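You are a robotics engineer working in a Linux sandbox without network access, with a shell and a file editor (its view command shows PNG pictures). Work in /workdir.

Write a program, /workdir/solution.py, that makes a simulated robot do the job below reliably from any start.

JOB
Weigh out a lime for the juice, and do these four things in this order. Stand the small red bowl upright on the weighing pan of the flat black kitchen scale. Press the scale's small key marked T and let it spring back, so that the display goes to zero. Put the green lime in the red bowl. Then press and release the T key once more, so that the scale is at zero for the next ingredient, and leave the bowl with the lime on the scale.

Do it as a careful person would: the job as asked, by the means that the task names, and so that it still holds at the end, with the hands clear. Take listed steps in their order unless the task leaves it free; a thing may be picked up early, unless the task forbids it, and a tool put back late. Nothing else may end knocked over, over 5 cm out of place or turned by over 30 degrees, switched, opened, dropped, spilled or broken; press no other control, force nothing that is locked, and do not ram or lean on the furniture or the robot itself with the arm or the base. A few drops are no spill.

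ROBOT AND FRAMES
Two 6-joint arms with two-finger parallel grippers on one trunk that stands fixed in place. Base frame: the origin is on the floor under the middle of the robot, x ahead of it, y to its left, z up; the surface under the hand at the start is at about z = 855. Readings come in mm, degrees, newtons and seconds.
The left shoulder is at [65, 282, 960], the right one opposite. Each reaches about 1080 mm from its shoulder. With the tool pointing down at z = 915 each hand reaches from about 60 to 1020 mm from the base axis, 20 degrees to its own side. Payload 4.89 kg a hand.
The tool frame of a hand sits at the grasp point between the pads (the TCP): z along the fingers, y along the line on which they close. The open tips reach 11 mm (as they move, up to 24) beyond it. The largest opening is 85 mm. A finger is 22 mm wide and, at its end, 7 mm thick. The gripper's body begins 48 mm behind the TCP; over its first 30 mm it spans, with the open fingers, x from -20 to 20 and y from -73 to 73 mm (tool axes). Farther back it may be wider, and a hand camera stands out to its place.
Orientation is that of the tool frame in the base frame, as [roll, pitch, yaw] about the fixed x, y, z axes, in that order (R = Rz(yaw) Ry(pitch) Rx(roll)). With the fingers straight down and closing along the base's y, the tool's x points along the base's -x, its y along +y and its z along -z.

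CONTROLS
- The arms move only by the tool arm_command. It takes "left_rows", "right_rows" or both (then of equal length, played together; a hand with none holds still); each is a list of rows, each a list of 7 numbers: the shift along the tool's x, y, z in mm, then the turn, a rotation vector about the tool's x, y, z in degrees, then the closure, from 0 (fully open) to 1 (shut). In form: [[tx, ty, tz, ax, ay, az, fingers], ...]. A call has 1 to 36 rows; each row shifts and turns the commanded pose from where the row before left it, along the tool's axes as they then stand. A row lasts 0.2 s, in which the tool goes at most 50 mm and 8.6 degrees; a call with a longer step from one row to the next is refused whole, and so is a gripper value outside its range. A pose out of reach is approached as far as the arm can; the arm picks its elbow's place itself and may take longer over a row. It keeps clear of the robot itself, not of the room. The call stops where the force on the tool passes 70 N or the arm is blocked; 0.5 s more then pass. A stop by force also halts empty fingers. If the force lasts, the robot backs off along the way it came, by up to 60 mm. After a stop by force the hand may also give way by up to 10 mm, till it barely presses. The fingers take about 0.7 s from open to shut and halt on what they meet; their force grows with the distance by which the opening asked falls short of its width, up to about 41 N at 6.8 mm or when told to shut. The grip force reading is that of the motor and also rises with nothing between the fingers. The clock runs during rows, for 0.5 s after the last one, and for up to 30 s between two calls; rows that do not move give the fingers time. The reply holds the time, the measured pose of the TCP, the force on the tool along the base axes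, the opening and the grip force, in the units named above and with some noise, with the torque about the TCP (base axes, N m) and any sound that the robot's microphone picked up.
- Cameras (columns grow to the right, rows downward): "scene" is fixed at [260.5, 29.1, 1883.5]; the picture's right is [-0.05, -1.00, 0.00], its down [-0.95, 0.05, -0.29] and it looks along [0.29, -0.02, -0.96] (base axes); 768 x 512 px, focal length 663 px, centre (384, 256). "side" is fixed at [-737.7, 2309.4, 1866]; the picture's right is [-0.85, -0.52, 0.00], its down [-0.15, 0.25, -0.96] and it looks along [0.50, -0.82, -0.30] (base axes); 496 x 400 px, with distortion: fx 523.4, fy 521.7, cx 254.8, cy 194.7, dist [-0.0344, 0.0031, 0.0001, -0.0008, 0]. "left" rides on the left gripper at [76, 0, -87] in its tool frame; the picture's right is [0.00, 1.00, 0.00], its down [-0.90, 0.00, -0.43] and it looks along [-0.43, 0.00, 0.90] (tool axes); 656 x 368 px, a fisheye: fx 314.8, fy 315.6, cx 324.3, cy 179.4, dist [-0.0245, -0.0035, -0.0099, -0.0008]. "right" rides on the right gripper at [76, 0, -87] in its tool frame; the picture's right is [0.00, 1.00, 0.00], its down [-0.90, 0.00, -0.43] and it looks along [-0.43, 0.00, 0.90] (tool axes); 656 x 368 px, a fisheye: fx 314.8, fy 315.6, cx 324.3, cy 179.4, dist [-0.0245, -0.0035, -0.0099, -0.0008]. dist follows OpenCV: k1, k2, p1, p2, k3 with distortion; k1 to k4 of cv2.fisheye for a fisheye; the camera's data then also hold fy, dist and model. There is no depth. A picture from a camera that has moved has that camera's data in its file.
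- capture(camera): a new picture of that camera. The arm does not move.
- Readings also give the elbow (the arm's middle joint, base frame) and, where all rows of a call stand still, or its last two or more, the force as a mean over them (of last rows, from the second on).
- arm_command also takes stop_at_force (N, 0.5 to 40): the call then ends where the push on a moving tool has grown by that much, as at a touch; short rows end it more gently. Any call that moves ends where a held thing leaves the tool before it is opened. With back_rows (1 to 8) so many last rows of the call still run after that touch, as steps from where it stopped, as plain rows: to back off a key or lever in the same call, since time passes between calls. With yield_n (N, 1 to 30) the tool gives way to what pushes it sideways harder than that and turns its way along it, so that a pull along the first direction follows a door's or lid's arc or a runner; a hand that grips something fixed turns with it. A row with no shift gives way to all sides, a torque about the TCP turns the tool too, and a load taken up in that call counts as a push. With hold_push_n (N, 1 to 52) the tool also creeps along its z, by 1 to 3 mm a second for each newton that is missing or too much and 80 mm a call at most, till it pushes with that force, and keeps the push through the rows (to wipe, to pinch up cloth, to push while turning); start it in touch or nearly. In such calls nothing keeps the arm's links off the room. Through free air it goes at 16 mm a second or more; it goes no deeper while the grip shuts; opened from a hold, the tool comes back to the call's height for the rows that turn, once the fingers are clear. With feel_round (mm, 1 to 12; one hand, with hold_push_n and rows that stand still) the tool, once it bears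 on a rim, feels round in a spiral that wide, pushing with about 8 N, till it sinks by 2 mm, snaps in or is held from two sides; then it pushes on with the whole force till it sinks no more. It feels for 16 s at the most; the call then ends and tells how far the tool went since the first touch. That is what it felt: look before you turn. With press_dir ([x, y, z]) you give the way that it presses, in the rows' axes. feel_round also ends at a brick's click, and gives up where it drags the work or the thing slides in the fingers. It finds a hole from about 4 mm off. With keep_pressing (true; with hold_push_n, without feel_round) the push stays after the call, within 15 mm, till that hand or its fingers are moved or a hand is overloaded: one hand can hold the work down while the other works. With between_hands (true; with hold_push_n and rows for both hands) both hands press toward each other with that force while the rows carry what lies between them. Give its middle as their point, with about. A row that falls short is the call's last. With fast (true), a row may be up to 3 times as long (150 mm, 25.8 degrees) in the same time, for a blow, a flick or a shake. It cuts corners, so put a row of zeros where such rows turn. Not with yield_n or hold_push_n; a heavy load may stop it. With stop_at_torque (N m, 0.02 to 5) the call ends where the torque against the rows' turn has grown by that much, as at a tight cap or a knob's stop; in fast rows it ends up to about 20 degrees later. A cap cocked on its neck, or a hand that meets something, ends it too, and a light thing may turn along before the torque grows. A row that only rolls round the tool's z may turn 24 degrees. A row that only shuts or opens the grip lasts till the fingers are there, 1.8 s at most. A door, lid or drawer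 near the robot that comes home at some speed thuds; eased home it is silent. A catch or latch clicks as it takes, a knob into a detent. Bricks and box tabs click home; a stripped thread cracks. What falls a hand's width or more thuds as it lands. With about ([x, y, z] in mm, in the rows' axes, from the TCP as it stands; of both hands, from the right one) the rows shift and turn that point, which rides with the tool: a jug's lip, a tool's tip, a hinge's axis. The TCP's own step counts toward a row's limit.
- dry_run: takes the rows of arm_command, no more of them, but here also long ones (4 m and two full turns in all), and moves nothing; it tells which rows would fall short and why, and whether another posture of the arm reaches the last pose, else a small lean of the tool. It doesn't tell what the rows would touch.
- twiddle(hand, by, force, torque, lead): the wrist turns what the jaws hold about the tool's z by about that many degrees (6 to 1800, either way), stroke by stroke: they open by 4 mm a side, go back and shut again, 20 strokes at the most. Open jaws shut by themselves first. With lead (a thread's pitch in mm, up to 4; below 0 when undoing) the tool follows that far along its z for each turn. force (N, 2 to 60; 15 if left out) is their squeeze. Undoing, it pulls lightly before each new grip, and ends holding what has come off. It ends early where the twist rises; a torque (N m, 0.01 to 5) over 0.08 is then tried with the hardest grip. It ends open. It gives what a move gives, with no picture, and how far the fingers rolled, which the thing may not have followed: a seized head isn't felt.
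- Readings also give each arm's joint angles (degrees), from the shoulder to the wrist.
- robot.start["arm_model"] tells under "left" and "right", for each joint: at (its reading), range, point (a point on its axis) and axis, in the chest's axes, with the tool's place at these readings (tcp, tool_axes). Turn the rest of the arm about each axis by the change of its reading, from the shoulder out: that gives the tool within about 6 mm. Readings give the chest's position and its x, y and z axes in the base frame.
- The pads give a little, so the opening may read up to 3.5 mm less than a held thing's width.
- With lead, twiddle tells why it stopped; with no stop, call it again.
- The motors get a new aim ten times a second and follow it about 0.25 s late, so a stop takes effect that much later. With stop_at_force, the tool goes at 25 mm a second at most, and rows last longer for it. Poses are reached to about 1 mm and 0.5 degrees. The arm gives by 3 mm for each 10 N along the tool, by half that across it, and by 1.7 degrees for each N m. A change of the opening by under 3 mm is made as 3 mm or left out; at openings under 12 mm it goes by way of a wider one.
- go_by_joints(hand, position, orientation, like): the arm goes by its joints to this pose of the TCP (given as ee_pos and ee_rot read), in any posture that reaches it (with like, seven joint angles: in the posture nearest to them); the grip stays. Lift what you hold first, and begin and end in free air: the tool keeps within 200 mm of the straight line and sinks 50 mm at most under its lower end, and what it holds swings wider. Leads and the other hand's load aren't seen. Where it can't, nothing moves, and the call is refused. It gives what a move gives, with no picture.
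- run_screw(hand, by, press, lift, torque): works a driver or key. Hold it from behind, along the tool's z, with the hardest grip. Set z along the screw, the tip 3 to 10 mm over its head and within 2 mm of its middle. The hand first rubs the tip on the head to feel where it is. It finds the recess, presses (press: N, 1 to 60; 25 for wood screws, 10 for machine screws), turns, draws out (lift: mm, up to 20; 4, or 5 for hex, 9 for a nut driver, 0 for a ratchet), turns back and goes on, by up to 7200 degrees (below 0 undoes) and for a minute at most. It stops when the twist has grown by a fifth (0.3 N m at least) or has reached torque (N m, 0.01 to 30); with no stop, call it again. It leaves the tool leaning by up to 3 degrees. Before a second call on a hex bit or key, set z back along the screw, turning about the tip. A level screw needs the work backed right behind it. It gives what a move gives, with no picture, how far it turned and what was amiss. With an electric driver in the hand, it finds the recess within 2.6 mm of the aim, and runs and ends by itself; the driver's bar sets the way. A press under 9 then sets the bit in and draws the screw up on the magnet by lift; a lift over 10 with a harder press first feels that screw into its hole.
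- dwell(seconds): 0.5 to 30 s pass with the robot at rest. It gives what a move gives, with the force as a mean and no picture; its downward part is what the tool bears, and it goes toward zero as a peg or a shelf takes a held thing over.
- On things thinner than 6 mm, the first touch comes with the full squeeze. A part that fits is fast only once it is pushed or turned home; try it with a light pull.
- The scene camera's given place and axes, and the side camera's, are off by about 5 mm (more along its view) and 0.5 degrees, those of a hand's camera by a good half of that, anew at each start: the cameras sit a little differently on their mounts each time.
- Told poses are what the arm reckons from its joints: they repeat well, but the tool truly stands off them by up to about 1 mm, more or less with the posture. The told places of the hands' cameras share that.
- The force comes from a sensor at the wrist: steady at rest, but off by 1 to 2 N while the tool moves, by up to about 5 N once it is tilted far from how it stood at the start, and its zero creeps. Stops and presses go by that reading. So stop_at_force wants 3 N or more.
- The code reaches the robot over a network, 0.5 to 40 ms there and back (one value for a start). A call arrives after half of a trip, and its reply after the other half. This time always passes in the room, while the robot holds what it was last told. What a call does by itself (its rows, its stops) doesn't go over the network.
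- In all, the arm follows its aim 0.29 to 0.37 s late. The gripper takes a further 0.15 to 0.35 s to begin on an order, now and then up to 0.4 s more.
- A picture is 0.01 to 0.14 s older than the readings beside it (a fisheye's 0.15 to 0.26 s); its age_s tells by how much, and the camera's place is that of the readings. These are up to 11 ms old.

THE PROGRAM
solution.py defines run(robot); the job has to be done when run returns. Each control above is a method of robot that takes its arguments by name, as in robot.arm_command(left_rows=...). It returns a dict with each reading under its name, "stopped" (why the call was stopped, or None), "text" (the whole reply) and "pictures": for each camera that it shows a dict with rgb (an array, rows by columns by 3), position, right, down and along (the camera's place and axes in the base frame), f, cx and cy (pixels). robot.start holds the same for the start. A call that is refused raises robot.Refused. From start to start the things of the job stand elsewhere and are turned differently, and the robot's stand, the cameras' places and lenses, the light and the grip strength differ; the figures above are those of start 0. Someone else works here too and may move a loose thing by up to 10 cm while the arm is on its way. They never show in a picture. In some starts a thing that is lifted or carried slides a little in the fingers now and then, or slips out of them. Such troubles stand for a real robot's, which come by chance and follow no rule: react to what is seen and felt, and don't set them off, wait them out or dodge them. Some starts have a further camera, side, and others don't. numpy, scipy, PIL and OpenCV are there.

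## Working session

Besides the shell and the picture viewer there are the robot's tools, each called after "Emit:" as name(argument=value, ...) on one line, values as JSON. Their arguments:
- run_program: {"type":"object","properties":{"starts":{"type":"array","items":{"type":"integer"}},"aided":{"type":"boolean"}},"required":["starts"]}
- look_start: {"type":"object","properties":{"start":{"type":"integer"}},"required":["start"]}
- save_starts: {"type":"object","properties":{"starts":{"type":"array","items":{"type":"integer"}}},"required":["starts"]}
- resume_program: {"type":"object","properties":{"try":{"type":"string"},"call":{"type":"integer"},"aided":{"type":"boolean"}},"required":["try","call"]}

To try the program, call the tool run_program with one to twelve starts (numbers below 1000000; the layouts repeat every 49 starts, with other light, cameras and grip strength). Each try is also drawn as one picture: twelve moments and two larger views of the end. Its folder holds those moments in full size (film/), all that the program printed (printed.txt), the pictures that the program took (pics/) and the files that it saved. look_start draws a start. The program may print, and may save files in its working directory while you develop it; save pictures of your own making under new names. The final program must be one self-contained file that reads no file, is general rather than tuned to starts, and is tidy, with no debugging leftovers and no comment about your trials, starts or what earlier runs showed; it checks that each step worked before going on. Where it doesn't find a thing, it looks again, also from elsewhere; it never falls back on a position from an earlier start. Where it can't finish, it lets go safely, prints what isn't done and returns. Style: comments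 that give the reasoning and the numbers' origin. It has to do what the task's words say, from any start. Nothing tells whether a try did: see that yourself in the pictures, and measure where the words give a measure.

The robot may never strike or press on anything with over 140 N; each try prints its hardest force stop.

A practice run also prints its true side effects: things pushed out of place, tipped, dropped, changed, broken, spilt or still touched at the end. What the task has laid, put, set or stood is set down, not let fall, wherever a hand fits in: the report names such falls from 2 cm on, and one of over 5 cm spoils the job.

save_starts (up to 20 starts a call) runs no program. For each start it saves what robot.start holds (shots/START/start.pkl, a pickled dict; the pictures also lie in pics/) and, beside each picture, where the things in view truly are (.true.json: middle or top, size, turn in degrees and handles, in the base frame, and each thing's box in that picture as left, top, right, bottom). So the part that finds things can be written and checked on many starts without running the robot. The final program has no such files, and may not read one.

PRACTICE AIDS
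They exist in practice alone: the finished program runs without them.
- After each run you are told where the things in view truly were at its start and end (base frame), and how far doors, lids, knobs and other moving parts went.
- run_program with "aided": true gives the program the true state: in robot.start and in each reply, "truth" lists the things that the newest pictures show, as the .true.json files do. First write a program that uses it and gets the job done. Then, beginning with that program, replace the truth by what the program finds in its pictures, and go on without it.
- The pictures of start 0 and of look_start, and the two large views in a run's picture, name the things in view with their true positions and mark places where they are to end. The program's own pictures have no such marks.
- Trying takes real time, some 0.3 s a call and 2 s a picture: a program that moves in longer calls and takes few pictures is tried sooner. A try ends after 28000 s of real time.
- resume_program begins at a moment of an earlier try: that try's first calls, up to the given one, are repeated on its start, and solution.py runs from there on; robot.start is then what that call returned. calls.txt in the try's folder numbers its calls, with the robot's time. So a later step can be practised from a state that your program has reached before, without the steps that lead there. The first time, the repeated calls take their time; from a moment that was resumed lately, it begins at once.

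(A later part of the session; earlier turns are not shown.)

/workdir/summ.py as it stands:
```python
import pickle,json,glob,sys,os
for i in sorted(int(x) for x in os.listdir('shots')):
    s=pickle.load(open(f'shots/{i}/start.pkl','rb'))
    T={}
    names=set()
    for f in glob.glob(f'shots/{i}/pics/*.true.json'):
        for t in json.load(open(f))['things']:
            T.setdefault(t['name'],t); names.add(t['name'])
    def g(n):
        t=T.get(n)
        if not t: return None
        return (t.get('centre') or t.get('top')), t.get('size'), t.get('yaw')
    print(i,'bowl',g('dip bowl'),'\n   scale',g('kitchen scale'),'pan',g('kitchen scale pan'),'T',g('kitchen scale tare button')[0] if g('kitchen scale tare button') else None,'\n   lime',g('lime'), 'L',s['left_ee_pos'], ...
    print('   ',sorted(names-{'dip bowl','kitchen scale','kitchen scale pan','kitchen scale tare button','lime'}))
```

```bash
cd /workdir; python3 summ.py | tail -52; cat > mont.py <<'E'
import pickle,sys,cv2,numpy as np
cam=sys.argv[1]; out=sys.argv[2]; sc=float(sys.argv[3]); nc=int(sys.argv[4]); ids=sys.argv[5:]
ims=[]
for i in ids:
    s=pickle.load(open(f'shots/{i}/start.pkl','rb'))
    if cam not in s['pictures']: continue
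    im=np.ascontiguousarray(s['pictures'][cam]['rgb'][:,:,::-1])
    im=cv2.resize(im,None,fx=sc,fy=sc,interpolation=cv2.INTER_AREA if sc<1 else cv2.INTER_CUBIC)
    cv2.putText(im,i,(5,im.shape[0]-8),0,0.8,(0,255,255),2)
    ims.append(im)
while len(ims)%nc: ims.append(ims[0]*0)
cv2.imwrite(out,np.vstack([np.hstack(ims[k:k+nc]) for k in range(0,len(ims),nc)]))
E
mkdir -p v; python3 mont.py scene v/a.png 1 2 0 11 24 39;  python3 mont.py side v/b.png 1.5 2 0 11 24 34
```

```text
40 bowl ([906.0, 442.0, 871.0], [100.0, 95.0, 31.0], -8.0) 
   scale ([680.0, -230.0, 864.0], [170.0, 220.0, 18.0], -90.0) pan ([698.0, -230.0, 873.0], [146.0, 140.0], -90.0) T [594.0, -285.0, 874.0] 
   lime ([706.0, -49.0, 876.0], [39.0, 39.0, 42.0], 9.0) L [382.9, 641.0, 1132.3] R [525.4, -195.8, 1149.8] [-0.0, -0.1, 959.9]
    ['anise tea box', 'carrot piece', 'chilli jar', 'jam cabinet door', 'oregano jar', 'turmeric jar', 'wooden spoon']
41 bowl ([895.0, 371.0, 871.0], [100.0, 95.0, 31.0], 179.0) 
   scale ([680.0, -280.0, 864.0], [170.0, 220.0, 18.0], -90.0) pan ([698.0, -280.0, 873.0], [146.0, 140.0], -90.0) T [594.0, -335.0, 874.0] 
   lime ([722.0, 10.0, 876.0], [39.0, 39.0, 42.0], -163.0) L [402.6, 625.6, 1084.4] R [527.8, -189.1, 1131.0] [-0.0, -0.1, 960.1]
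    ['anise tea box', 'carrot piece', 'chilli jar', 'cumin jar', 'juicer dial', 'juicer pusher', 'oregano jar', 'wooden spoon', 'wooden turner']
42 bowl ([801.0, 295.0, 871.0], [100.0, 95.0, 31.0], 13.0) 
   scale ([580.0, -380.0, 864.0], [170.0, 220.0, 18.0], -90.0) pan ([598.0, -380.0, 873.0], [146.0, 140.0], -90.0) T [494.0, -435.0, 874.0] 
   lime ([629.0, -201.0, 876.0], [39.0, 39.0, 42.0], -45.0) L [405.7, 573.6, 1123.3] R [474.1, -299.5, 1094.5] [0.1, 0.0, 960.0]
    ['carrot piece', 'chilli jar', 'cumin jar', 'juicer', 'juicer dial', 'juicer pusher', 'plate cabinet door', 'sweets packet', 'wooden spoon']
43 bowl ([825.0, 320.0, 871.0], [100.0, 95.0, 31.0], -90.0) 
   scale ([630.0, -330.0, 864.0], [170.0, 220.0, 18.0], -90.0) pan ([648.0, -330.0, 873.0], [146.0, 140.0], -90.0) T [544.0, -385.0, 874.0] 
   lime ([637.0, -193.0, 876.0], [39.0, 39.0, 42.0], 45.0) L [520.3, 208.0, 1142.7] R [486.4, -277.9, 1129.3] [-0.1, -0.1, 959.9]
    ['blender base', 'blender dial', 'blender jar', 'blender lid', 'carrot piece', 'mug', 'wooden spoon', 'wooden turner']
44 bowl ([875.0, 370.0, 871.0], [100.0, 95.0, 31.0], -90.0) 
   scale ([680.0, -280.0, 864.0], [170.0, 220.0, 18.0], -90.0) pan ([698.0, -280.0, 873.0], [146.0, 140.0], -90.0) T [594.0, -335.0, 874.0] 
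   lime ([724.0, 27.0, 876.0], [39.0, 39.0, 42.0], 80.0) L [377.2, 628.6, 1087.0] R [588.7, -214.8, 1129.3] [0.0, 0.1, 960.0]
    ['anise tea box', 'blender dial', 'blender jar', 'carrot piece', 'herb tea box', 'jam cabinet door', 'skimmer', 'wooden spoon']
45 bowl ([922.0, 398.0, 871.0], [100.0, 95.0, 31.0], -28.0) 
   scale ([680.0, -280.0, 864.0], [170.0, 220.0, 18.0], -90.0) pan ([698.0, -280.0, 873.0], [146.0, 140.0], -90.0) T [594.0, -335.0, 874.0] 
   lime ([680.0, 5.0, 876.0], [39.0, 39.0, 42.0], 1.0) L [578.6, 267.7, 1116.5] R [542.8, -140.9, 1083.1] [0.2, -0.1, 960.1]
    ['blender base', 'blender dial', 'blender jar', 'blender lid', 'carrot piece', 'mug', 'wooden spoon', 'wooden turner']
46 bowl ([893.0, 402.0, 871.0], [100.0, 95.0, 31.0], 157.0) 
   scale ([680.0, -280.0, 864.0], [170.0, 220.0, 18.0], -90.0) pan ([698.0, -280.0, 873.0], [146.0, 140.0], -90.0) T [594.0, -335.0, 874.0] 
   lime ([687.0, -122.0, 876.0], [39.0, 39.0, 42.0], 55.0) L [392.9, 619.4, 1087.2] R [501.6, -250.4, 1164.7] [0.1, 0.1, 960.0]
    ['anise tea box', 'carrot piece', 'chilli jar', 'cumin jar', 'jam cabinet door', 'jam jar', 'turmeric jar']
47 bowl ([988.0, 375.0, 871.0], [100.0, 95.0, 31.0], 168.0) 
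   scale ([730.0, -280.0, 864.0], [170.0, 220.0, 18.0], -90.0) pan ([748.0, -280.0, 873.0], [146.0, 140.0], -90.0) T [644.0, -335.0, 874.0] 
   lime ([720.0, -75.0, 876.0], [39.0, 39.0, 42.0], 152.0) L [405.1, 618.2, 1077.7] R [527.0, -189.5, 1157.2] [-0.0, -0.1, 960.0]
    ['anise tea box', 'carrot piece', 'chilli jar', 'cumin jar', 'jam jar', 'oregano jar', 'turmeric jar']
48 bowl ([925.0, 370.0, 871.0], [100.0, 95.0, 31.0], -90.0) 
   scale None pan ([748.0, -280.0, 873.0], [146.0, 140.0], -90.0) T [644.0, -335.0, 874.0] 
   lime ([784.0, -127.0, 876.0], [39.0, 39.0, 42.0], -127.0) L [684.6, 333.2, 1073.6] R [507.4, -237.2, 1156.5] [-0.1, -0.0, 960.3]
    ['blender base', 'blender dial', 'blender jar', 'blender lid', 'egg turner', 'juicer dial', 'pastry brush', 'serving fork', 'utensil holder', 'wooden spoon', 'wooden turner']
49 bowl ([825.0, 370.0, 871.0], [100.0, 95.0, 31.0], -90.0) 
   scale None pan ([648.0, -280.0, 873.0], [146.0, 140.0], -90.0) T [544.0, -335.0, 874.0] 
   lime ([627.0, -156.0, 876.0], [39.0, 39.0, 42.0], 177.0) L [589.2, 255.4, 1097.3] R [518.3, -213.8, 1182.0] [0.2, -0.0, 960.0]
    ['anise tea box', 'blender base', 'blender dial', 'blender jar', 'blender lid', 'egg turner', 'mug', 'pastry brush', 'utensil holder', 'wooden spoon', 'wooden turner']
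50 bowl ([875.0, 370.0, 871.0], [100.0, 95.0, 31.0], -90.0) 
   scale None pan ([698.0, -280.0, 873.0], [146.0, 140.0], -90.0) T [594.0, -335.0, 874.0] 
   lime ([708.0, -142.0, 876.0], [39.0, 39.0, 42.0], -30.0) L [539.9, 283.7, 1142.3] R [532.5, -174.8, 1151.6] [0.0, -0.0, 960.0]
    ['anise tea box', 'blender base', 'blender dial', 'blender jar', 'blender lid', 'carrot piece', 'mug', 'wooden spoon', 'wooden turner']
73 bowl ([355.0, 922.0, 871.0], [100.0, 95.0, 31.0], -65.0) 
   scale None pan ([692.0, 296.0, 873.0], [146.0, 140.0], -45.0) T [657.0, 183.0, 874.0] 
   lime ([532.0, 417.0, 876.0], [39.0, 39.0, 42.0], 139.0) L [305.6, 469.3, 1103.6] R [380.6, 75.4, 1087.6] [-0.1, 0.2, 960.0]
    ['anise tea box', 'blender base', 'blender dial', 'blender jar', 'blender lid', 'carrot piece', 'herb tea box', 'mug', 'wooden spoon', 'wooden turner']
88 bowl ([880.0, -357.0, 871.0], [100.0, 95.0, 31.0], -135.0) 
   scale ([283.0, -679.0, 864.0], [170.0, 220.0, 18.0], -135.0) pan ([296.0, -691.0, 873.0], [146.0, 140.0], -135.0) T [183.0, -657.0, 874.0] 
   lime ([516.0, -510.0, 876.0], [39.0, 39.0, 42.0], -42.0) L [472.6, -45.7, 1176.4] R [318.9, -460.7, 1136.2] [0.1, -0.1, 960.0]
    ['anise tea box', 'blender dial', 'blender jar', 'blender lid', 'carrot piece', 'chilli jar', 'herb tea box', 'turmeric jar']
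```

View /workdir/v/a.png

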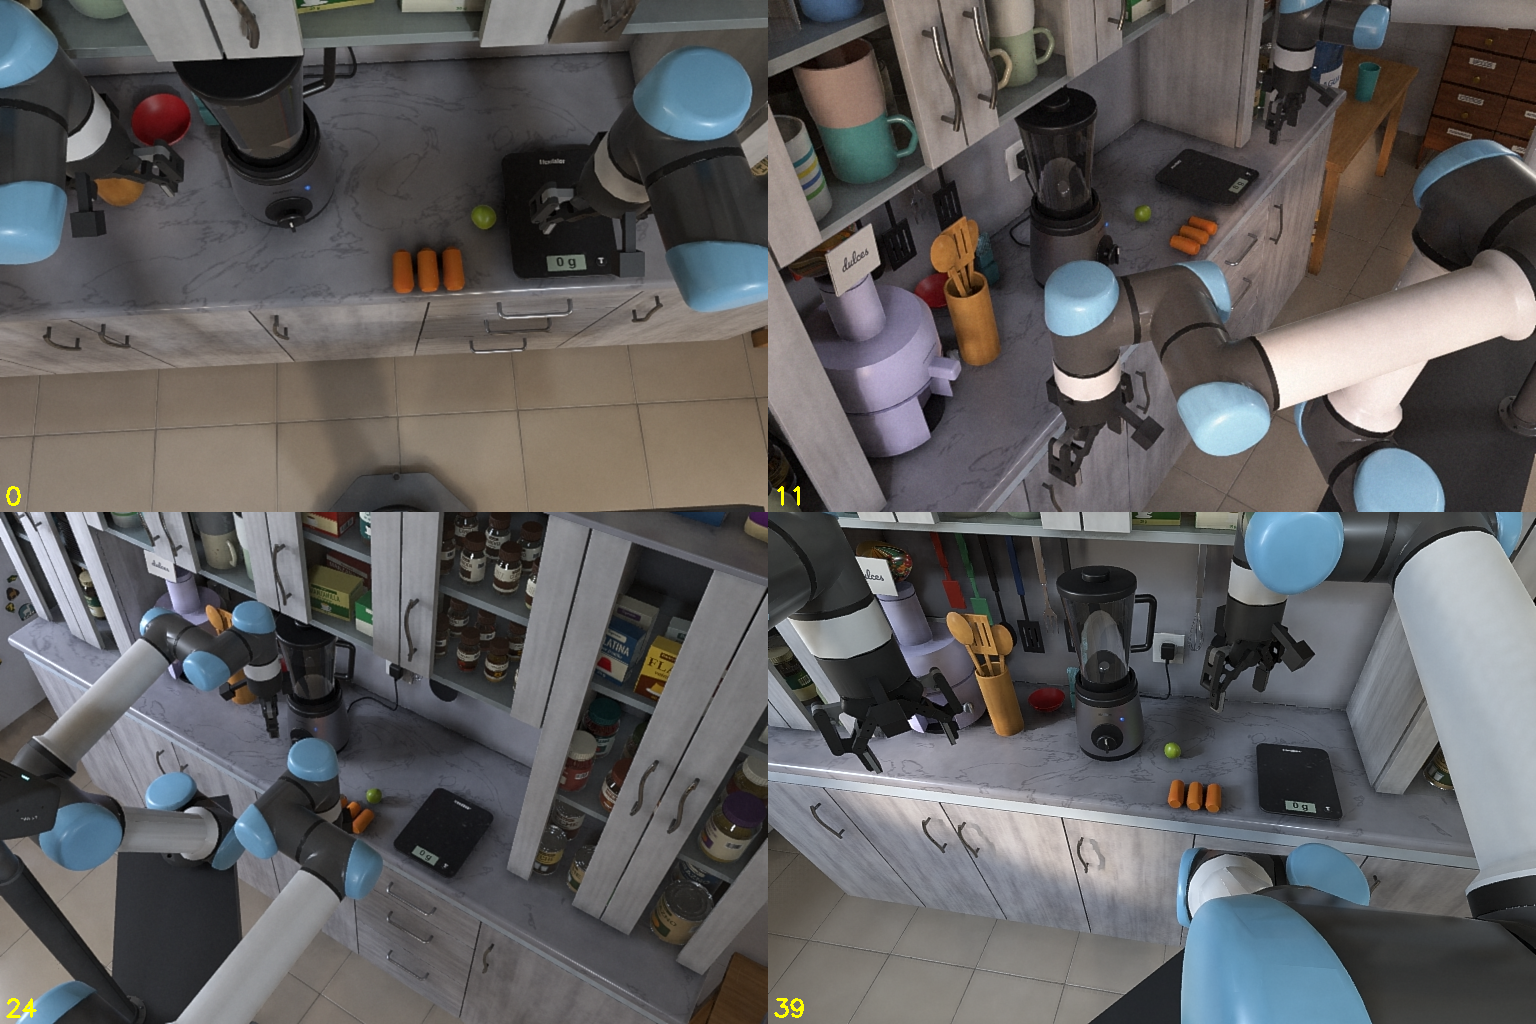

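View /workdir/v/b.png

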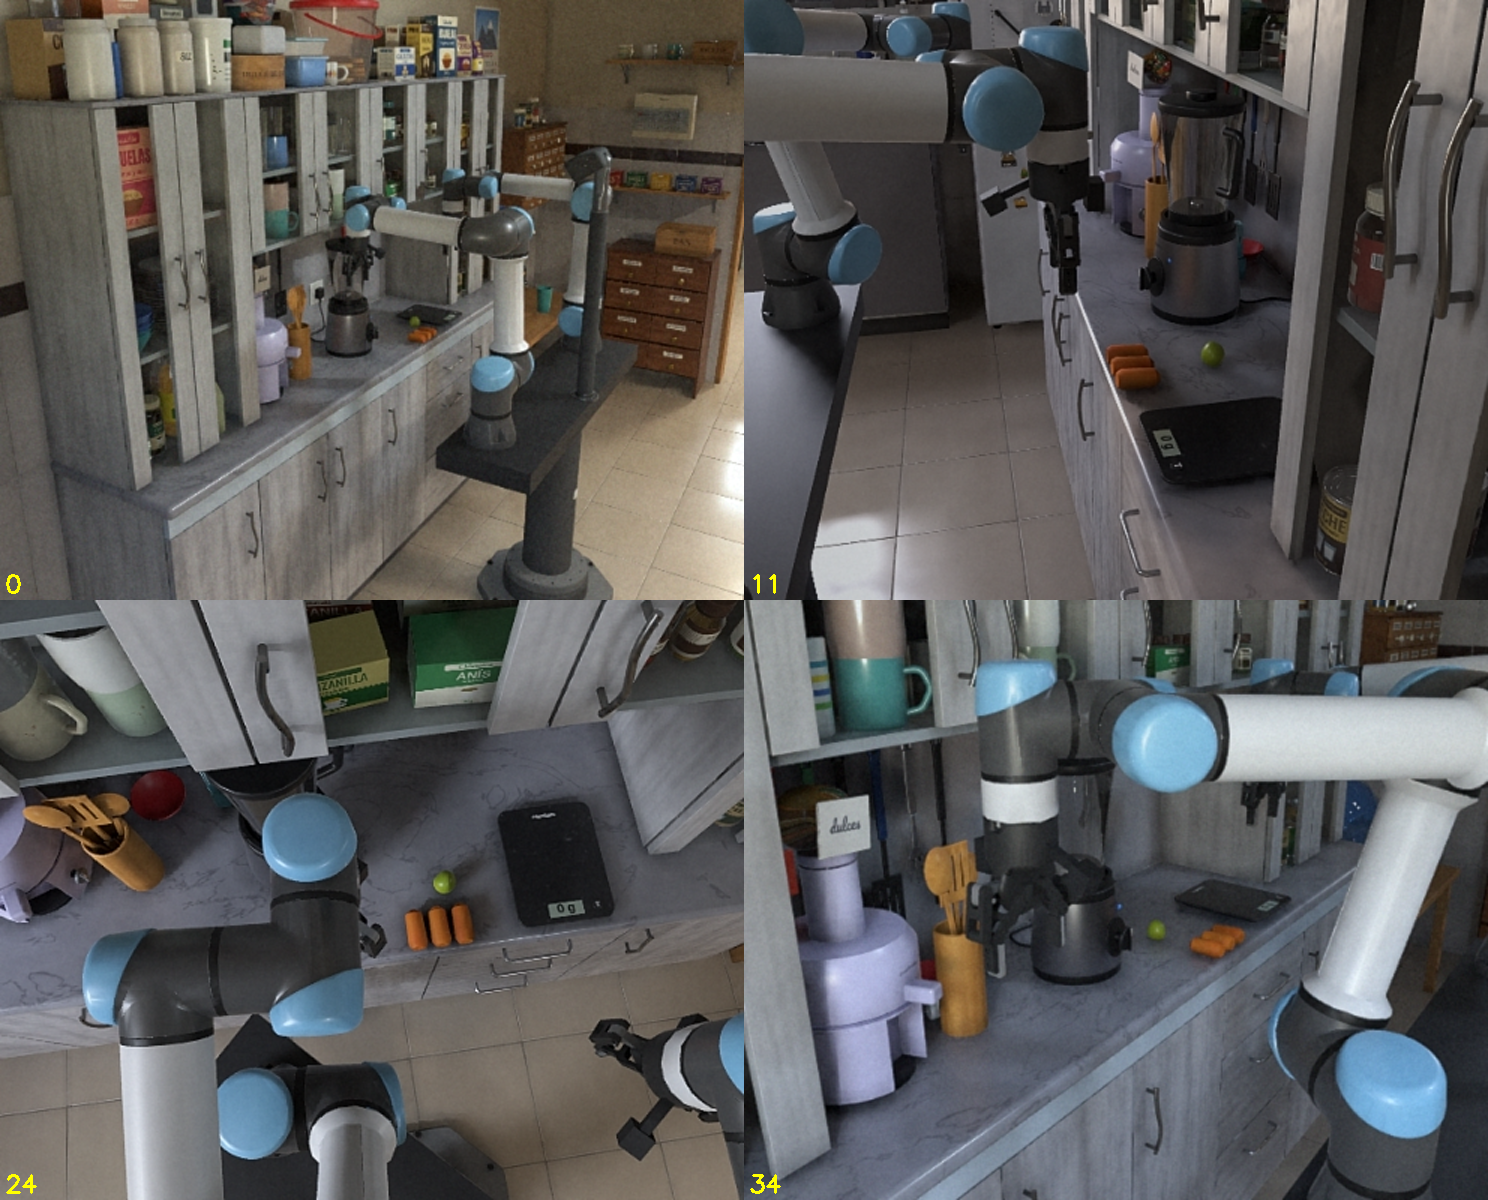

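```bash
cd /workdir; cat > common.py <<'E'
import pickle,json,glob,os,numpy as np
def load(i): return pickle.load(open(f'/workdir/shots/{i}/start.pkl','rb'))
def truth(i):
    T={}
    for f in glob.glob(f'/workdir/shots/{i}/pics/*.true.json'):
        for t in json.load(open(f))['things']:
            T.setdefault(t['name'],[])
            if not any((u.get('centre')==t.get('centre') and u.get('top')==t.get('top')) for u in T[t['name']]): T[t['name']].append(t)
    return T
def kframe(i):
    T=truth(i); p=T['kitchen scale pan'][0]; a=np.radians(p['yaw']+90)
    R=np.array([[np.cos(a),-np.sin(a),0],[np.sin(a),np.cos(a),0],[0,0,1]])
    return np.array([p['top'][0],p['top'][1],0.]),R
IDS=sorted(int(x) for x in os.listdir('/workdir/shots'))
E
python3 -c "
from common import *
D={}
for i in IDS:
    o,R=kframe(i)
    for n,l in truth(i).items():
        for t in l:
            c=t.get('centre') or t.get('top')
            D.setdefault(n,[]).append((np.r_[R.T@(np.array(c)-o)],t.get('size'),t.get('foot_top_z'),t.get('yaw')))
for n,l in D.items():
    a=np.array([x[0] for x in l]); print(n,len(l),a.min(0).round(),a.max(0).round(),l[0][1:])
print(np.array([x[0][:2] for x in D['dip bowl']]).round().astype(int).tolist())
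print(np.array([x[0][:2] for x in D['lime']]).round().astype(int).tolist())
print(sorted(set(map(tuple,np.array([x[0][:2] for x in D['carrot piece']]).round().astype(int).tolist()))))
import collections
print(collections.Counter((tuple(kframe(i)[0][:2]),round(np.degrees(np.arctan2(kframe(i)[1][1,0],kframe(i)[1][0,0])))) for i in IDS if i<49))
for i in IDS:
    s=load(i); p=s['pictures']; o,R=kframe(i)
    print(i,p['scene']['position'],p['scene']['along'],p['scene']['rgb'].shape,p['scene']['f'],p['scene'].get('model'),p['left']['rgb'].shape,p['left']['f'],p['left'].get('model'),s['left_ee_rot'],s['right_ee_rot'],(R.T@(s['left_ee_pos']-o)).round(),(R.T@(s['right_ee_pos']-o)).round())
" | sed 's/np.float64//g' | cut -c1-900
```

```text
dip bowl 53 [177. 649. 871.] [240. 692. 871.] ([100.0, 95.0, 31.0], [855.0, 886.0], -90.0)
kitchen scale pan 53 [  0.   0. 873.] [  0.   0. 873.] ([146.0, 140.0], None, -90.0)
kitchen scale tare button 53 [-105.  -56.  874.] [-104.  -55.  874.] (None, None, None)
lime 53 [-31. 124. 876.] [ 36. 307. 876.] ([39.0, 39.0, 42.0], [855.0, 897.0], 177.0)
blender lid 33 [  66.  445. 1244.] [  67.  445. 1244.] ([150.0, 150.0, 32.0], [1228.0, 1260.0], -70.0)
blender jar 37 [  74.  423. 1126.] [  75.  424. 1126.] ([191.0, 144.0, 205.0], [1023.0, 1228.0], -70.0)
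wooden turner 30 [  72.  720. 1012.] [  73.  720. 1012.] ([60.0, 290.0, 7.0], [867.0, 1157.0], -90.0)
wooden spoon 61 [  60.  701. 1000.] [  83.  737. 1016.] ([52.0, 268.0, 7.0], [864.0, 1137.0], -85.0)
mug 34 [  45.  531. 1389.] [  52.  640. 1391.] ([111.0, 79.0, 85.0], [1346.0, 1431.0], -125.0)
blender dial 39 [-32. 428. 930.] [-30. 428. 930.] (None, None, None)
blender base 28 [ 66. 445. 947.] [ 67. 445. 947.] ([172.0, 172.0, 184.0], [855.0, 1039.0], -80.0)
utensil holder 14 [ 74. 720. 940.] [ 74. 720. 940.] ([74.0, 74.0, 170.0], [855.0, 1025.0], -90.0)
carrot piece 134 [-103.  180.  870.] [-102.  260.  870.] ([32.0, 32.0, 68.0], [853.0, 888.0], -90.0)
kitchen scale 42 [-18.  -1. 864.] [-18.   0. 864.] ([170.0, 220.0, 18.0], [855.0, 873.0], -90.0)
jam jar 7 [  46. -233. 1227.] [  46. -233. 1227.] ([72.0, 72.0, 115.0], [1170.0, 1285.0], -123.0)
evaporated milk tin 3 [  46. -336.  905.] [  47. -234.  905.] ([74.0, 74.0, 100.0], [855.0, 955.0], -80.0)
turmeric jar 18 [  53.  -40. 1388.] [ 127.  -37. 1388.] ([42.0, 42.0, 85.0], [1346.0, 1431.0], -52.0)
chilli jar 28 [  48.   21. 1388.] [ 118.   25. 1388.] ([42.0, 42.0, 85.0], [1346.0, 1431.0], -97.0)
cumin jar 32 [  52.   90. 1388.] [ 125.   90. 1388.] ([42.0, 42.0, 85.0], [1346.0, 1431.0], -142.0)
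anise tea box 31 [  45.  206. 1381.] [ 139.  208. 1381.] ([115.0, 60.0, 70.0], [1346.0, 1416.0], -92.0)
juicer dial 12 [ 54. 801. 925.] [ 54. 801. 925.] (None, None, None)
juicer pusher 8 [ 102.  905. 1134.] [ 102.  905. 1134.] ([74.0, 74.0, 118.0], [1075.0, 1193.0], -90.0)
pastry brush 4 [192. 565. 915.] [192. 565. 915.] ([36.0, 30.0, 120.0], [855.0, 975.0], -90.0)
oregano jar 14 [  44. -104. 1388.] [ 127. -102. 1388.] ([42.0, 42.0, 85.0], [1346.0, 1431.0], -130.0)
jam cabinet door 7 [ -16. -293. 1308.] [ -16. -292. 1308.] (None, None, None)
caramel jar 1 [  46. -338. 1220.] [  46. -338. 1220.] ([76.0, 76.0, 100.0], [1170.0, 1270.0], -108.0)
herb tea box 7 [  53.  351. 1381.] [ 141.  351. 1381.] ([115.0, 60.0, 70.0], [1346.0, 1416.0], -38.0)
tea cup 1 [  62.  544. 1469.] [  62.  544. 1469.] ([90.0, 91.0, 75.0], [1431.0, 1506.0], -45.0)
sweets packet 2 [  98.  904. 1234.] [  98.  904. 1234.] ([110.0, 88.0, 87.0], [1191.0, 1278.0], -80.0)
plate cabinet door 2 [ -16. 1154. 1308.] [ -16. 1154. 1308.] (None, None, None)
skimmer 2 [ 262.  180. 1136.] [ 263.  180. 1136.] ([85.0, 304.0, 7.0], [984.0, 1288.0], -135.0)
tea cabinet door 1 [ -16.  288. 1550.] [ -16.  288. 1550.] (None, None, None)
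juicer 1 [  81.  897. 1015.] [  81.  897. 1015.] ([200.0, 245.0, 320.0], [855.0, 1175.0], -70.0)
egg turner 2 [ 263.  570. 1135.] [ 263.  570. 1135.] ([60.0, 306.0, 7.0], [982.0, 1288.0], -90.0)
serving fork 1 [ 263.  634. 1160.] [ 263.  634. 1160.] ([36.0, 256.0, 7.0], [1032.0, 1288.0], -90.0)
[[177, 650], [177, 650], [177, 650], [192, 686], [215, 658], [207, 668], [218, 668], [177, 650], [205, 649], [213, 681], [207, 674], [235, 660], [192, 664], [237, 692], [189, 674], [185, 680], [177, 650], [213, 663], [209, 678], [230, 664], [177, 650], [234, 672], [177, 650], [228, 670], [204, 681], [177, 650], [217, 662], [230, 667], [208, 673], [177, 650], [177, 650], [218, 673], [192, 684], [177, 650], [219, 666], [177, 650], [232, 681], [209, 673], [239, 686], [177, 649], [208, 672], [197, 651], [203, 675], [177, 650], [177, 650], [224, 678], [195, 682], [240, 655], [177, 650], [177, 650], [177, 650], [204, 681], [177, 649]]
[[-21, 124], [10, 138], [28, 228], [8, 302], [-16, 213], [13, 297], [-11, 166], [-13, 178], [-12, 139], [25, 169], [17, 143], [32, 220], [26, 212], [-31, 183], [2, 256], [33, 203], [-3, 179], [20, 158], [-7, 299], [13, 271], [26, 303], [23, 295], [29, 168], [3, 154], [-28, 199], [-27, 194], [5, 285], [5, 276], [-8, 144], [-25, 131], [12, 281], [-9, 179], [-20, 170], [23, 303], [13, 258], [22, 185], [5, 187], [8, 186], [-7, 179], [28, 284], [8, 181], [24, 290], [31, 179], [-11, 137], [26, 307], [-18, 285], [-11, 158], [-28, 205], [36, 153], [-21, 124], [10, 138], [-28, 199], [28, 284]]
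[(-103, 180), (-103, 220), (-103, 260), (-102, 180), (-102, 219), (-102, 220), (-102, 259), (-102, 260)]
Counter({(((698.0), (-280.0)), 0): 18, (((698.0), (-330.0)), 0): 8, (((648.0), (-280.0)), 0): 5, (((748.0), (-230.0)), 0): 4, (((748.0), (-280.0)), 0): 4, (((698.0), (-230.0)), 0): 4, (((748.0), (-330.0)), 0): 2, (((692.0), (296.0)), 45): 1, (((296.0), (-691.0)), -45): 1, (((598.0), (-380.0)), 0): 1, (((648.0), (-330.0)), 0): 1})
0 [ 260.5   29.1 1883.5] [ 0.2922 -0.0159 -0.9562] (512, 768, 3) 662.7 None (368, 656, 3) 314.8 fisheye [180.0, 0.1, -180.0] [179.9, -0.1, -179.9] [ -68.  584. 1165.] [-134.   56. 1158.]
1 [   7.   697.  1904.4] [ 0.5084 -0.5394 -0.6712] (512, 768, 3) 703.4 None (368, 656, 3) 314.8 fisheye [180.0, 0.1, 179.9] [-180.0, 0.0, -180.0] [-175.  482. 1157.] [-104.  -25. 1086.]
2 [ 275.4  713.8 2069.2] [ 0.2935 -0.5275 -0.7972] (512, 768, 3) 703.4 None (368, 656, 3) 314.8 fisheye [180.0, 0.0, -180.0] [180.0, 0.0, -180.0] [-265.  514. 1174.] [-228.   20. 1157.]
3 [-101.4 -632.  1886.5] [ 0.5887  0.4644 -0.6616] (512, 768, 3) 703.4 None (368, 656, 3) 314.8 fisheye [-180.0, 0.0, -180.0] [180.0, 0.0, -180.0] [-130.  494. 1142.] [-106.  136. 1134.]
4 [ 322.5  733.4 2001.1] [ 0.289  -0.5805 -0.7612] (512, 768, 3) 703.4 None (368, 656, 3) 314.8 fisheye [180.0, 0.0, -180.0] [180.0, 0.0, -180.0] [ -95.  635. 1110.] [-190.  102. 1161.]
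5 [ 359.6   74.2 1920.6] [ 0.3185 -0.1805 -0.9306] (512, 768, 3) 641.1 None (368, 656, 3) 314.8 fisheye [180.0, 0.0, 180.0] [-180.0, 0.0, -180.0] [-148.  560. 1161.] [ -83.   12. 1122.]
6 [  52.  1124.1 1394.6] [ 0.4857 -0.8256 -0.2872] (512, 768, 3) 703.4 None (368, 656, 3) 314.8 fisheye [-180.0, 0.0, -180.0] [-180.0, -0.1, 179.9] [ -86.  489. 1126.] [-179.   68. 1176.]
7 [-6.0000e-01 -1.3000e+00  1.5093e+03] [ 0.7298 -0.0115 -0.6835] (512, 768, 3) 383.3 None (368, 656, 3) 314.8 fisheye [179.9, 0.0, 180.0] [-180.0, 0.0, 180.0] [-142.  616. 1083.] [-170.   87. 1118.]
8 [ 357.1  874.1 1272.7] [ 0.3791 -0.8783 -0.2914] (512, 768, 3) 690.6 None (368, 656, 3) 314.8 fisheye [180.0, 0.0, -180.0] [179.9, 0.1, 179.9] [-126.  521. 1092.] [-187.   50. 1128.]
9 [ -39.2 1045.3 1329.3] [ 0.5531 -0.8017 -0.2265] (512, 768, 3) 703.4 None (368, 656, 3) 314.8 fisheye [180.0, 0.0, 180.0] [179.9, 0.0, 180.0] [-175.  531. 1133.] [-194.   85. 1126.]
10 [ 493.1  628.  1747.9] [ 0.2142 -0.5876 -0.7803] (512, 768, 3) 575.0 None (368, 656, 3) 314.8 fisheye [-180.0, 0.0, 179.9] [-180.0, -0.1, 179.9] [-117.  624. 1108.] [ -77.  -22. 1090.]
11 [  69.5 1019.1 1858. ] [ 0.4088 -0.639  -0.6515] (512, 768, 3) 703.4 None (368, 656, 3) 314.8 fisheye [-179.7, 0.0, -179.9] [180.0, 0.1, 180.0] [-337.  900. 1081.] [-226.   75. 1103.]
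12 [ 412.4  888.3 1365.8] [ 0.3077 -0.8523 -0.4231] (512, 768, 3) 703.4 None (368, 656, 3) 314.8 fisheye [-179.9, 0.1, -180.0] [-180.0, 0.0, 180.0] [ -67.  631. 1142.] [-128.   85. 1122.]
13 [ 310.7  687.  1780.5] [ 0.3261 -0.6259 -0.7084] (512, 768, 3) 703.4 None (368, 656, 3) 314.8 fisheye [180.0, 0.0, -180.0] [180.0, 0.0, -180.0] [-288.  931. 1100.] [-176.  127. 1095.]
14 [1.0000e-01 1.0872e+03 2.1916e+03] [ 0.3727 -0.6239 -0.6869] (512, 768, 3) 703.4 None (368, 656, 3) 314.8 fisheye [-180.0, 0.0, 180.0] [180.0, 0.0, -180.0] [ -59.  643. 1091.] [-184.   57. 1162.]
15 [ 379.2  848.1 1692. ] [ 0.2519 -0.7187 -0.6481] (512, 768, 3) 673.8 None (368, 656, 3) 314.8 fisheye [180.0, 0.0, 180.0] [180.0, -0.1, 180.0] [-318.  905. 1105.] [-189.   46. 1162.]
16 [ 195.   545.1 1651. ] [ 0.5053 -0.5609 -0.6557] (512, 768, 3) 594.6 None (368, 656, 3) 314.8 fisheye [180.0, 0.0, 180.0] [-180.0, 0.0, 180.0] [ -91.  539. 1095.] [-163.  112. 1127.]
17 [ 375.   824.4 1676.8] [ 0.2645 -0.7372 -0.6218] (512, 768, 3) 703.4 None (368, 656, 3) 314.8 fisheye [180.0, 0.0, 180.0] [180.0, -0.1, 180.0] [-299.  926. 1091.] [ -85.  -25. 1126.]
18 [ 247.5 1144.1 1890.2] [ 0.3224 -0.7333 -0.5986] (512, 768, 3) 703.4 None (368, 656, 3) 314.8 fisheye [180.0, 0.0, 179.9] [-180.0, 0.0, -180.0] [-361.  880. 1103.] [-132.   -6. 1079.]
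19 [  48.5 1106.4 1432.3] [ 0.49   -0.8133 -0.3138] (512, 768, 3) 703.4 None (368, 656, 3) 314.8 fisheye [180.0, 0.0, -180.0] [-180.0, 0.0, 179.9] [-171.  564. 1145.] [-132.   78. 1078.]
20 [ 195.8  105.3 2224.5] [ 0.3527 -0.1149 -0.9287] (512, 768, 3) 703.4 None (368, 656, 3) 314.8 fisheye [-180.0, 0.0, -180.0] [180.0, 0.0, -180.0] [-139.  572. 1110.] [-184.   56. 1159.]
21 [ 486.7 -649.4 1604.2] [ 0.1694  0.7172 -0.676 ] (512, 768, 3) 583.5 None (368, 656, 3) 314.8 fisheye [179.9, -0.2, 180.0] [-179.9, 0.0, 179.9] [ -79.  610. 1079.] [-214.   58. 1171.]
22 [ 447.4  813.7 1487.8] [ 0.2766 -0.8087 -0.5191] (512, 768, 3) 703.4 None (368, 656, 3) 314.8 fisheye [-180.0, 0.0, -180.0] [180.0, 0.0, -180.0] [-116.  456. 1129.] [-119.   96. 1146.]
23 [ 148.1  889.9 2011.8] [ 0.3543 -0.6294 -0.6916] (512, 768, 3) 703.4 None (368, 656, 3) 314.8 fisheye [180.0, 0.0, 180.0] [180.0, 0.0, 180.0] [-284.  924. 1131.] [ -94.  -18. 1140.]
24 [ 356.7 -627.8 2297.1] [ 0.1183  0.6138 -0.7805] (512, 768, 3) 703.4 None (368, 656, 3) 314.8 fisheye [179.9, 0.0, 179.9] [180.0, 0.0, -179.9] [-148.  384. 1155.] [-377.   64. 1179.]
25 [ 358.2   57.3 1888.2] [ 0.331  -0.174  -0.9274] (512, 768, 3) 641.3 None (368, 656, 3) 314.8 fisheye [-180.0, 0.0, 180.0] [-180.0, -0.1, -180.0] [-184.  554. 1164.] [-111.   45. 1111.]
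26 [ 100.3 1029.5 1668.2] [ 0.495  -0.6974 -0.5183] (512, 768, 3) 703.4 None (368, 656, 3) 314.8 fisheye [180.0, 0.0, 180.0] [-180.0, 0.0, -180.0] [-204.  545. 1180.] [-165.  106. 1178.]
27 [ 324.4 -897.3 1824.2] [ 0.2151  0.7236 -0.6559] (512, 768, 3) 703.4 None (368, 656, 3) 314.8 fisheye [-179.9, -0.1, -179.9] [180.0, 0.0, 180.0] [-189.  466. 1164.] [-171.   40. 1081.]
28 [ 467.4  903.2 1653.5] [ 0.1779 -0.7116 -0.6797] (512, 768, 3) 515.9 None (368, 656, 3) 314.8 fisheye [180.0, 0.0, -180.0] [180.0, 0.0, -180.0] [-310.  898. 1112.] [-170.   92. 1097.]
29 [ 365.3  183.5 1979.9] [ 0.2485 -0.2446 -0.9372] (512, 768, 3) 703.4 None (368, 656, 3) 314.8 fisheye [180.0, 0.0, 180.0] [179.9, 0.0, 180.0] [-282.  917. 1078.] [-143.  108. 1137.]
30 [ 113.2 1307.3 2230. ] [ 0.2864 -0.7026 -0.6514] (512, 768, 3) 703.4 None (368, 656, 3) 314.8 fisheye [-180.0, 0.0, 180.0] [-180.0, 0.0, 180.0] [-317.  906. 1085.] [-185.   53. 1153.]
31 [ 189.   853.9 1295.9] [ 0.4841 -0.8228 -0.2979] (512, 768, 3) 650.9 None (368, 656, 3) 314.8 fisheye [180.0, 0.0, -180.0] [180.0, 0.0, -180.0] [-119.  466. 1162.] [-141.   42. 1112.]
32 [ 263.1  894.4 2115.1] [ 0.2604 -0.5649 -0.783 ] (512, 768, 3) 703.4 None (368, 656, 3) 314.8 fisheye [-180.0, 0.0, 180.0] [179.9, 0.0, -180.0] [-312.  873. 1156.] [-168.   48. 1107.]
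33 [  -8.1   11.9 1498.8] [ 0.6291  0.0963 -0.7713] (512, 768, 3) 288.3 None (368, 656, 3) 314.8 fisheye [-180.0, 0.0, 180.0] [-180.0, 0.0, -180.0] [-156.  600. 1104.] [-169.   96. 1136.]
34 [ 193.1  925.  2070.1] [ 0.2807 -0.6144 -0.7374] (512, 768, 3) 703.4 None (368, 656, 3) 314.8 fisheye [-180.0, 0.0, -180.0] [180.0, -0.1, -180.0] [-247.  906. 1142.] [-121.   90. 1096.]
35 [ 460.5  890.5 1302.8] [ 0.2658 -0.9016 -0.3412] (512, 768, 3) 703.4 None (368, 656, 3) 314.8 fisheye [-180.0, 0.0, -180.0] [180.0, 0.0, -180.0] [-175.  481. 1162.] [-173.   84. 1167.]
36 [ 439.9  898.5 1704.8] [ 0.2236 -0.7261 -0.6503] (512, 768, 3) 703.4 None (368, 656, 3) 314.8 fisheye [-179.9, 0.0, -179.9] [180.0, 0.0, -180.0] [-317.  873. 1172.] [-155.   93. 1114.]
37 [ 413.2  317.  1911.5] [ 0.281  -0.3    -0.9116] (512, 768, 3) 637.3 None (368, 656, 3) 314.8 fisheye [180.0, 0.0, -179.9] [179.9, 0.1, 180.0] [-156.  538. 1141.] [-208.   79. 1107.]
38 [ -27.1 1236.9 2200.8] [ 0.3513 -0.6353 -0.6877] (512, 768, 3) 703.4 None (368, 656, 3) 314.8 fisheye [-180.0, 0.0, 180.0] [179.9, 0.0, 179.9] [-307.  933. 1079.] [-154.   93. 1155.]
39 [ -17.7  -50.1 1508.1] [ 0.5801 -0.4261 -0.6942] (512, 768, 3) 395.2 None (368, 656, 3) 314.8 fisheye [-180.0, 0.0, -180.0] [-180.0, 0.0, 180.0] [-342.  593. 1164.] [-148.  172. 1165.]
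40 [ 412.2  875.3 1712.3] [ 0.2341 -0.7071 -0.6673] (512, 768, 3) 669.7 None (368, 656, 3) 314.8 fisheye [180.0, 0.0, -180.0] [180.0, 0.0, -180.0] [-315.  871. 1132.] [-173.   34. 1150.]
41 [ 205.9 1122.1 1860.1] [ 0.3065 -0.7462 -0.591 ] (512, 768, 3) 703.4 None (368, 656, 3) 314.8 fisheye [180.0, 0.0, -179.9] [180.0, 0.0, 180.0] [-295.  906. 1084.] [-170.   91. 1131.]
42 [  96.7  996.7 1884.6] [ 0.3032 -0.6899 -0.6574] (512, 768, 3) 703.4 None (368, 656, 3) 314.8 fisheye [-180.0, 0.1, -180.0] [179.9, 0.0, 179.9] [-192.  954. 1123.] [-124.   80. 1094.]
43 [-764.3 2302.  1648.6] [ 0.5084 -0.8317 -0.223 ] (512, 768, 3) 703.4 None (368, 656, 3) 314.8 fisheye [180.0, 0.0, -180.0] [180.0, 0.0, 180.0] [-128.  538. 1143.] [-162.   52. 1129.]
44 [ 335.1  235.1 1988.6] [ 0.2772 -0.2592 -0.9252] (512, 768, 3) 703.4 None (368, 656, 3) 314.8 fisheye [-180.0, 0.0, -180.0] [180.0, 0.0, -180.0] [-321.  909. 1087.] [-109.   65. 1129.]
45 [ 309.   864.  1406.7] [ 0.409  -0.804  -0.4317] (512, 768, 3) 660.9 None (368, 656, 3) 314.8 fisheye [-180.0, 0.0, -180.0] [179.9, 0.1, 180.0] [-119.  548. 1116.] [-155.  139. 1083.]
46 [-353.1 -953.3 1977.8] [ 0.5534  0.6126 -0.5643] (512, 768, 3) 703.4 None (368, 656, 3) 314.8 fisheye [180.0, 0.0, -180.0] [-180.0, 0.0, -180.0] [-305.  899. 1087.] [-196.   30. 1165.]
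47 [ 279.5  957.7 2042.7] [ 0.2984 -0.6402 -0.7079] (512, 768, 3) 703.4 None (368, 656, 3) 314.8 fisheye [180.0, -0.1, 180.0] [-180.0, -0.1, -179.9] [-343.  898. 1078.] [-221.   90. 1157.]
48 [-104.5 -709.5 1684.3] [ 0.6404  0.5263 -0.5594] (512, 768, 3) 703.4 None (368, 656, 3) 314.8 fisheye [-180.0, 0.0, 180.0] [-179.9, -0.1, 179.9] [ -63.  613. 1074.] [-241.   43. 1156.]
49 [ 254.   584.  1678.3] [ 0.3964 -0.5938 -0.7002] (512, 768, 3) 619.3 None (368, 656, 3) 314.8 fisheye [180.0, 0.0, -180.0] [-180.0, 0.0, -180.0] [ -59.  535. 1097.] [-130.   66. 1182.]
50 [   4.1  -11.6 1521.6] [ 0.8114 -0.1045 -0.5751] (512, 768, 3) 303.4 None (368, 656, 3) 314.8 fisheye [-179.9, -0.1, -180.0] [180.0, 0.0, -179.8] [-158.  564. 1142.] [-166.  105. 1152.]
73 [ 181.9  337.9 1931.2] [ 0.2727  0.152  -0.95  ] (512, 768, 3) 692.9 None (368, 656, 3) 314.8 fisheye [180.0, 0.0, -179.8] [180.0, 0.0, -180.0] [-151.  396. 1104.] [-376.   64. 1088.]
88 [ -12.6  -55.6 1524.8] [ 0.6677 -0.5056 -0.5464] (512, 768, 3) 387.5 None (368, 656, 3) 314.8 fisheye [-180.0, 0.0, -179.9] [180.0, -0.1, -179.9] [-331.  581. 1176.] [-147.  179. 1136.]
```

```bash
cd /workdir
python3 mont.py left v/a.png 1 2 3 11 24 39 42 48; python3 mont.py right v/b.png 1 2 3 11 24 39 42 48; python3 -c "
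import cv2,numpy as np
cv2.imwrite('v/c.png',np.vstack([cv2.imread('v/a.png')[:736],cv2.imread('v/b.png')[:736]]))"
```

```text
(no output)
```

View /workdir/v/c.png

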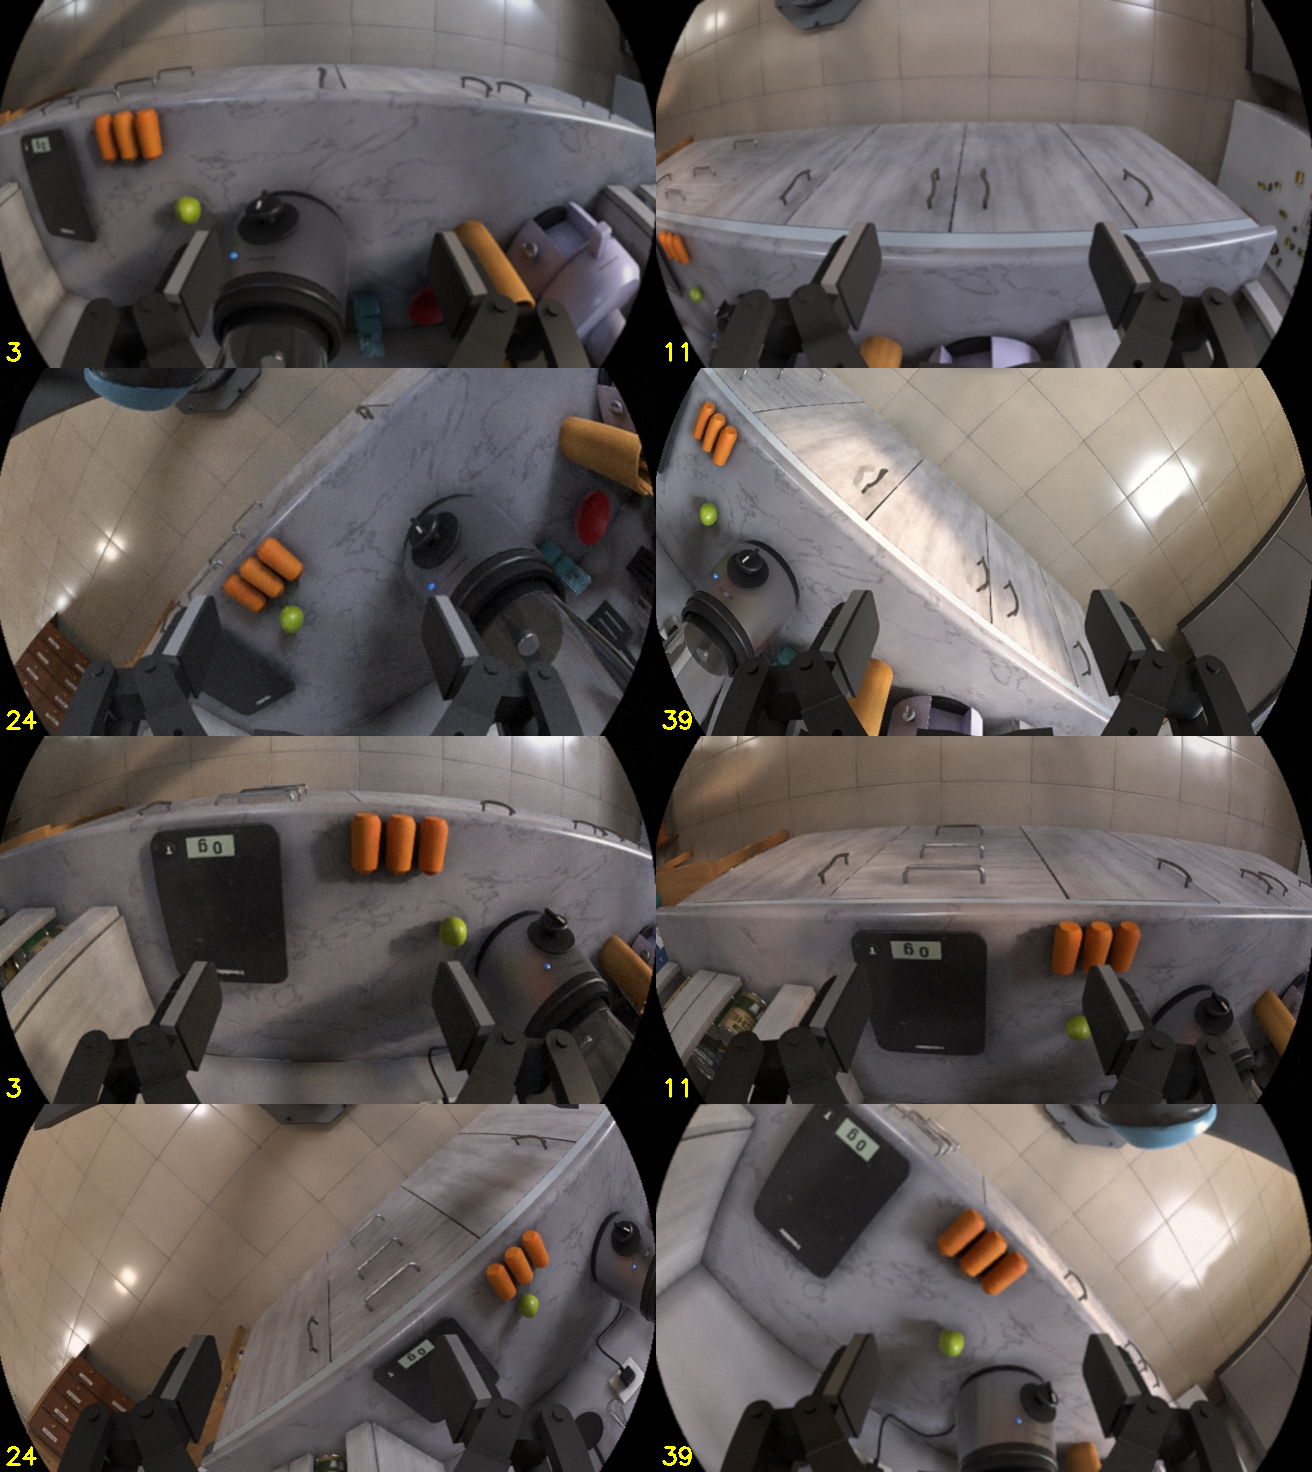

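```bash
cd /workdir; cat >> common.py <<'E'
import cv2
def project(cam,P):
    P=np.asarray(P,float); d=P-np.asarray(cam['position'])
    x=d@np.asarray(cam['right']); y=d@np.asarray(cam['down']); z=d@np.asarray(cam['along'])
    fx=cam['f']; fy=cam.get('fy',fx)
    if cam.get('model')=='fisheye':
        r=np.hypot(x,y)+1e-9; th=np.arctan2(r,z); k=cam['dist']
        td=th*(1+k[0]*th**2+k[1]*th**4+k[2]*th**6+k[3]*th**8); u=x/r*td; v=y/r*td; ok=th<1.35
    else:
        u=x/z; v=y/z; ok=z>10
        if 'dist' in cam:
            k=cam['dist']; r2=u*u+v*v; s=1+k[0]*r2+k[1]*r2**2+k[4]*r2**3; ok&=r2<2
            u,v=u*s+2*k[2]*u*v+k[3]*(r2+2*u*u), v*s+k[2]*(r2+2*v*v)+2*k[3]*u*v
    return np.stack([cam['cx']+fx*u,cam['cy']+fy*v],-1),ok
def seg(a,b,n=30): return np.linspace(a,b,n)
def circle(c,r,z,n=48):
    t=np.linspace(0,2*np.pi,n); return np.stack([c[0]+r*np.cos(t),c[1]+r*np.sin(t),0*t+z],-1)
def boxl(lo,hi):
    L=[]
    for ax in range(3):
        o=[a for a in range(3) if a!=ax]
        for i in (lo,hi):
            for j in (lo,hi):
                a=np.array(lo,float); a[o[0]]=i[o[0]]; a[o[1]]=j[o[1]]; b=a.copy(); b[ax]=hi[ax]; L.append(seg(a,b))
    return L
def draw(im,cam,lines,sc=1,col=(0,255,0)):
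    for l in lines:
        uv,ok=project(cam,l); uv=(uv+0.5)*sc-0.5
        for k in range(len(uv)-1):
            if ok[k] and ok[k+1] and np.abs(uv[k:k+2]).max()<1e4:
                cv2.line(im,tuple(int(x) for x in (uv[k]*16).round()),tuple(int(x) for x in (uv[k+1]*16).round()),col,1,cv2.LINE_AA,4)
def bgr(cam,sc=1,g=1.0):
    im=np.ascontiguousarray(cam['rgb'][:,:,::-1])
    if g!=1: im=((im/255.)**g*255).astype(np.uint8)
    return cv2.resize(im,None,fx=sc,fy=sc,interpolation=cv2.INTER_CUBIC) if sc!=1 else im
E
cat > ov.py <<'E'
from common import *
import sys
L=[seg([-150,-500,855],[-150,1400,855]),seg([285,-170,855],[285,1040,855])]
L+=boxl([-16,-170,855],[285,1040,1328])
L+=[circle((67,445),86,855),circle((67,445),80,1020),circle((67,445),75,1250),circle((74,720),37,855),circle((74,720),37,1025)]
L+=boxl([177,547,855],[207,583,975])
ims=[]
for a in sys.argv[1:]:
    i,c=a.split(':'); i=int(i); s=load(i); cam=s['pictures'][c]; o,R=kframe(i)
    sc=768/cam['rgb'].shape[1]
    im=bgr(cam,sc,0.8); draw(im,cam,[l@R.T+o for l in L],sc)
    im2=np.zeros((560,768,3),np.uint8); h=min(560,im.shape[0]); im2[:h]=im[:h,:768]; ims.append(im2)
cv2.imwrite('v/a.png',np.vstack([np.hstack(ims[k:k+2]) for k in range(0,len(ims),2)]))
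E
python3 ov.py 88:scene 9:scene 11:side 48:scene
```

```text
(no output)
```

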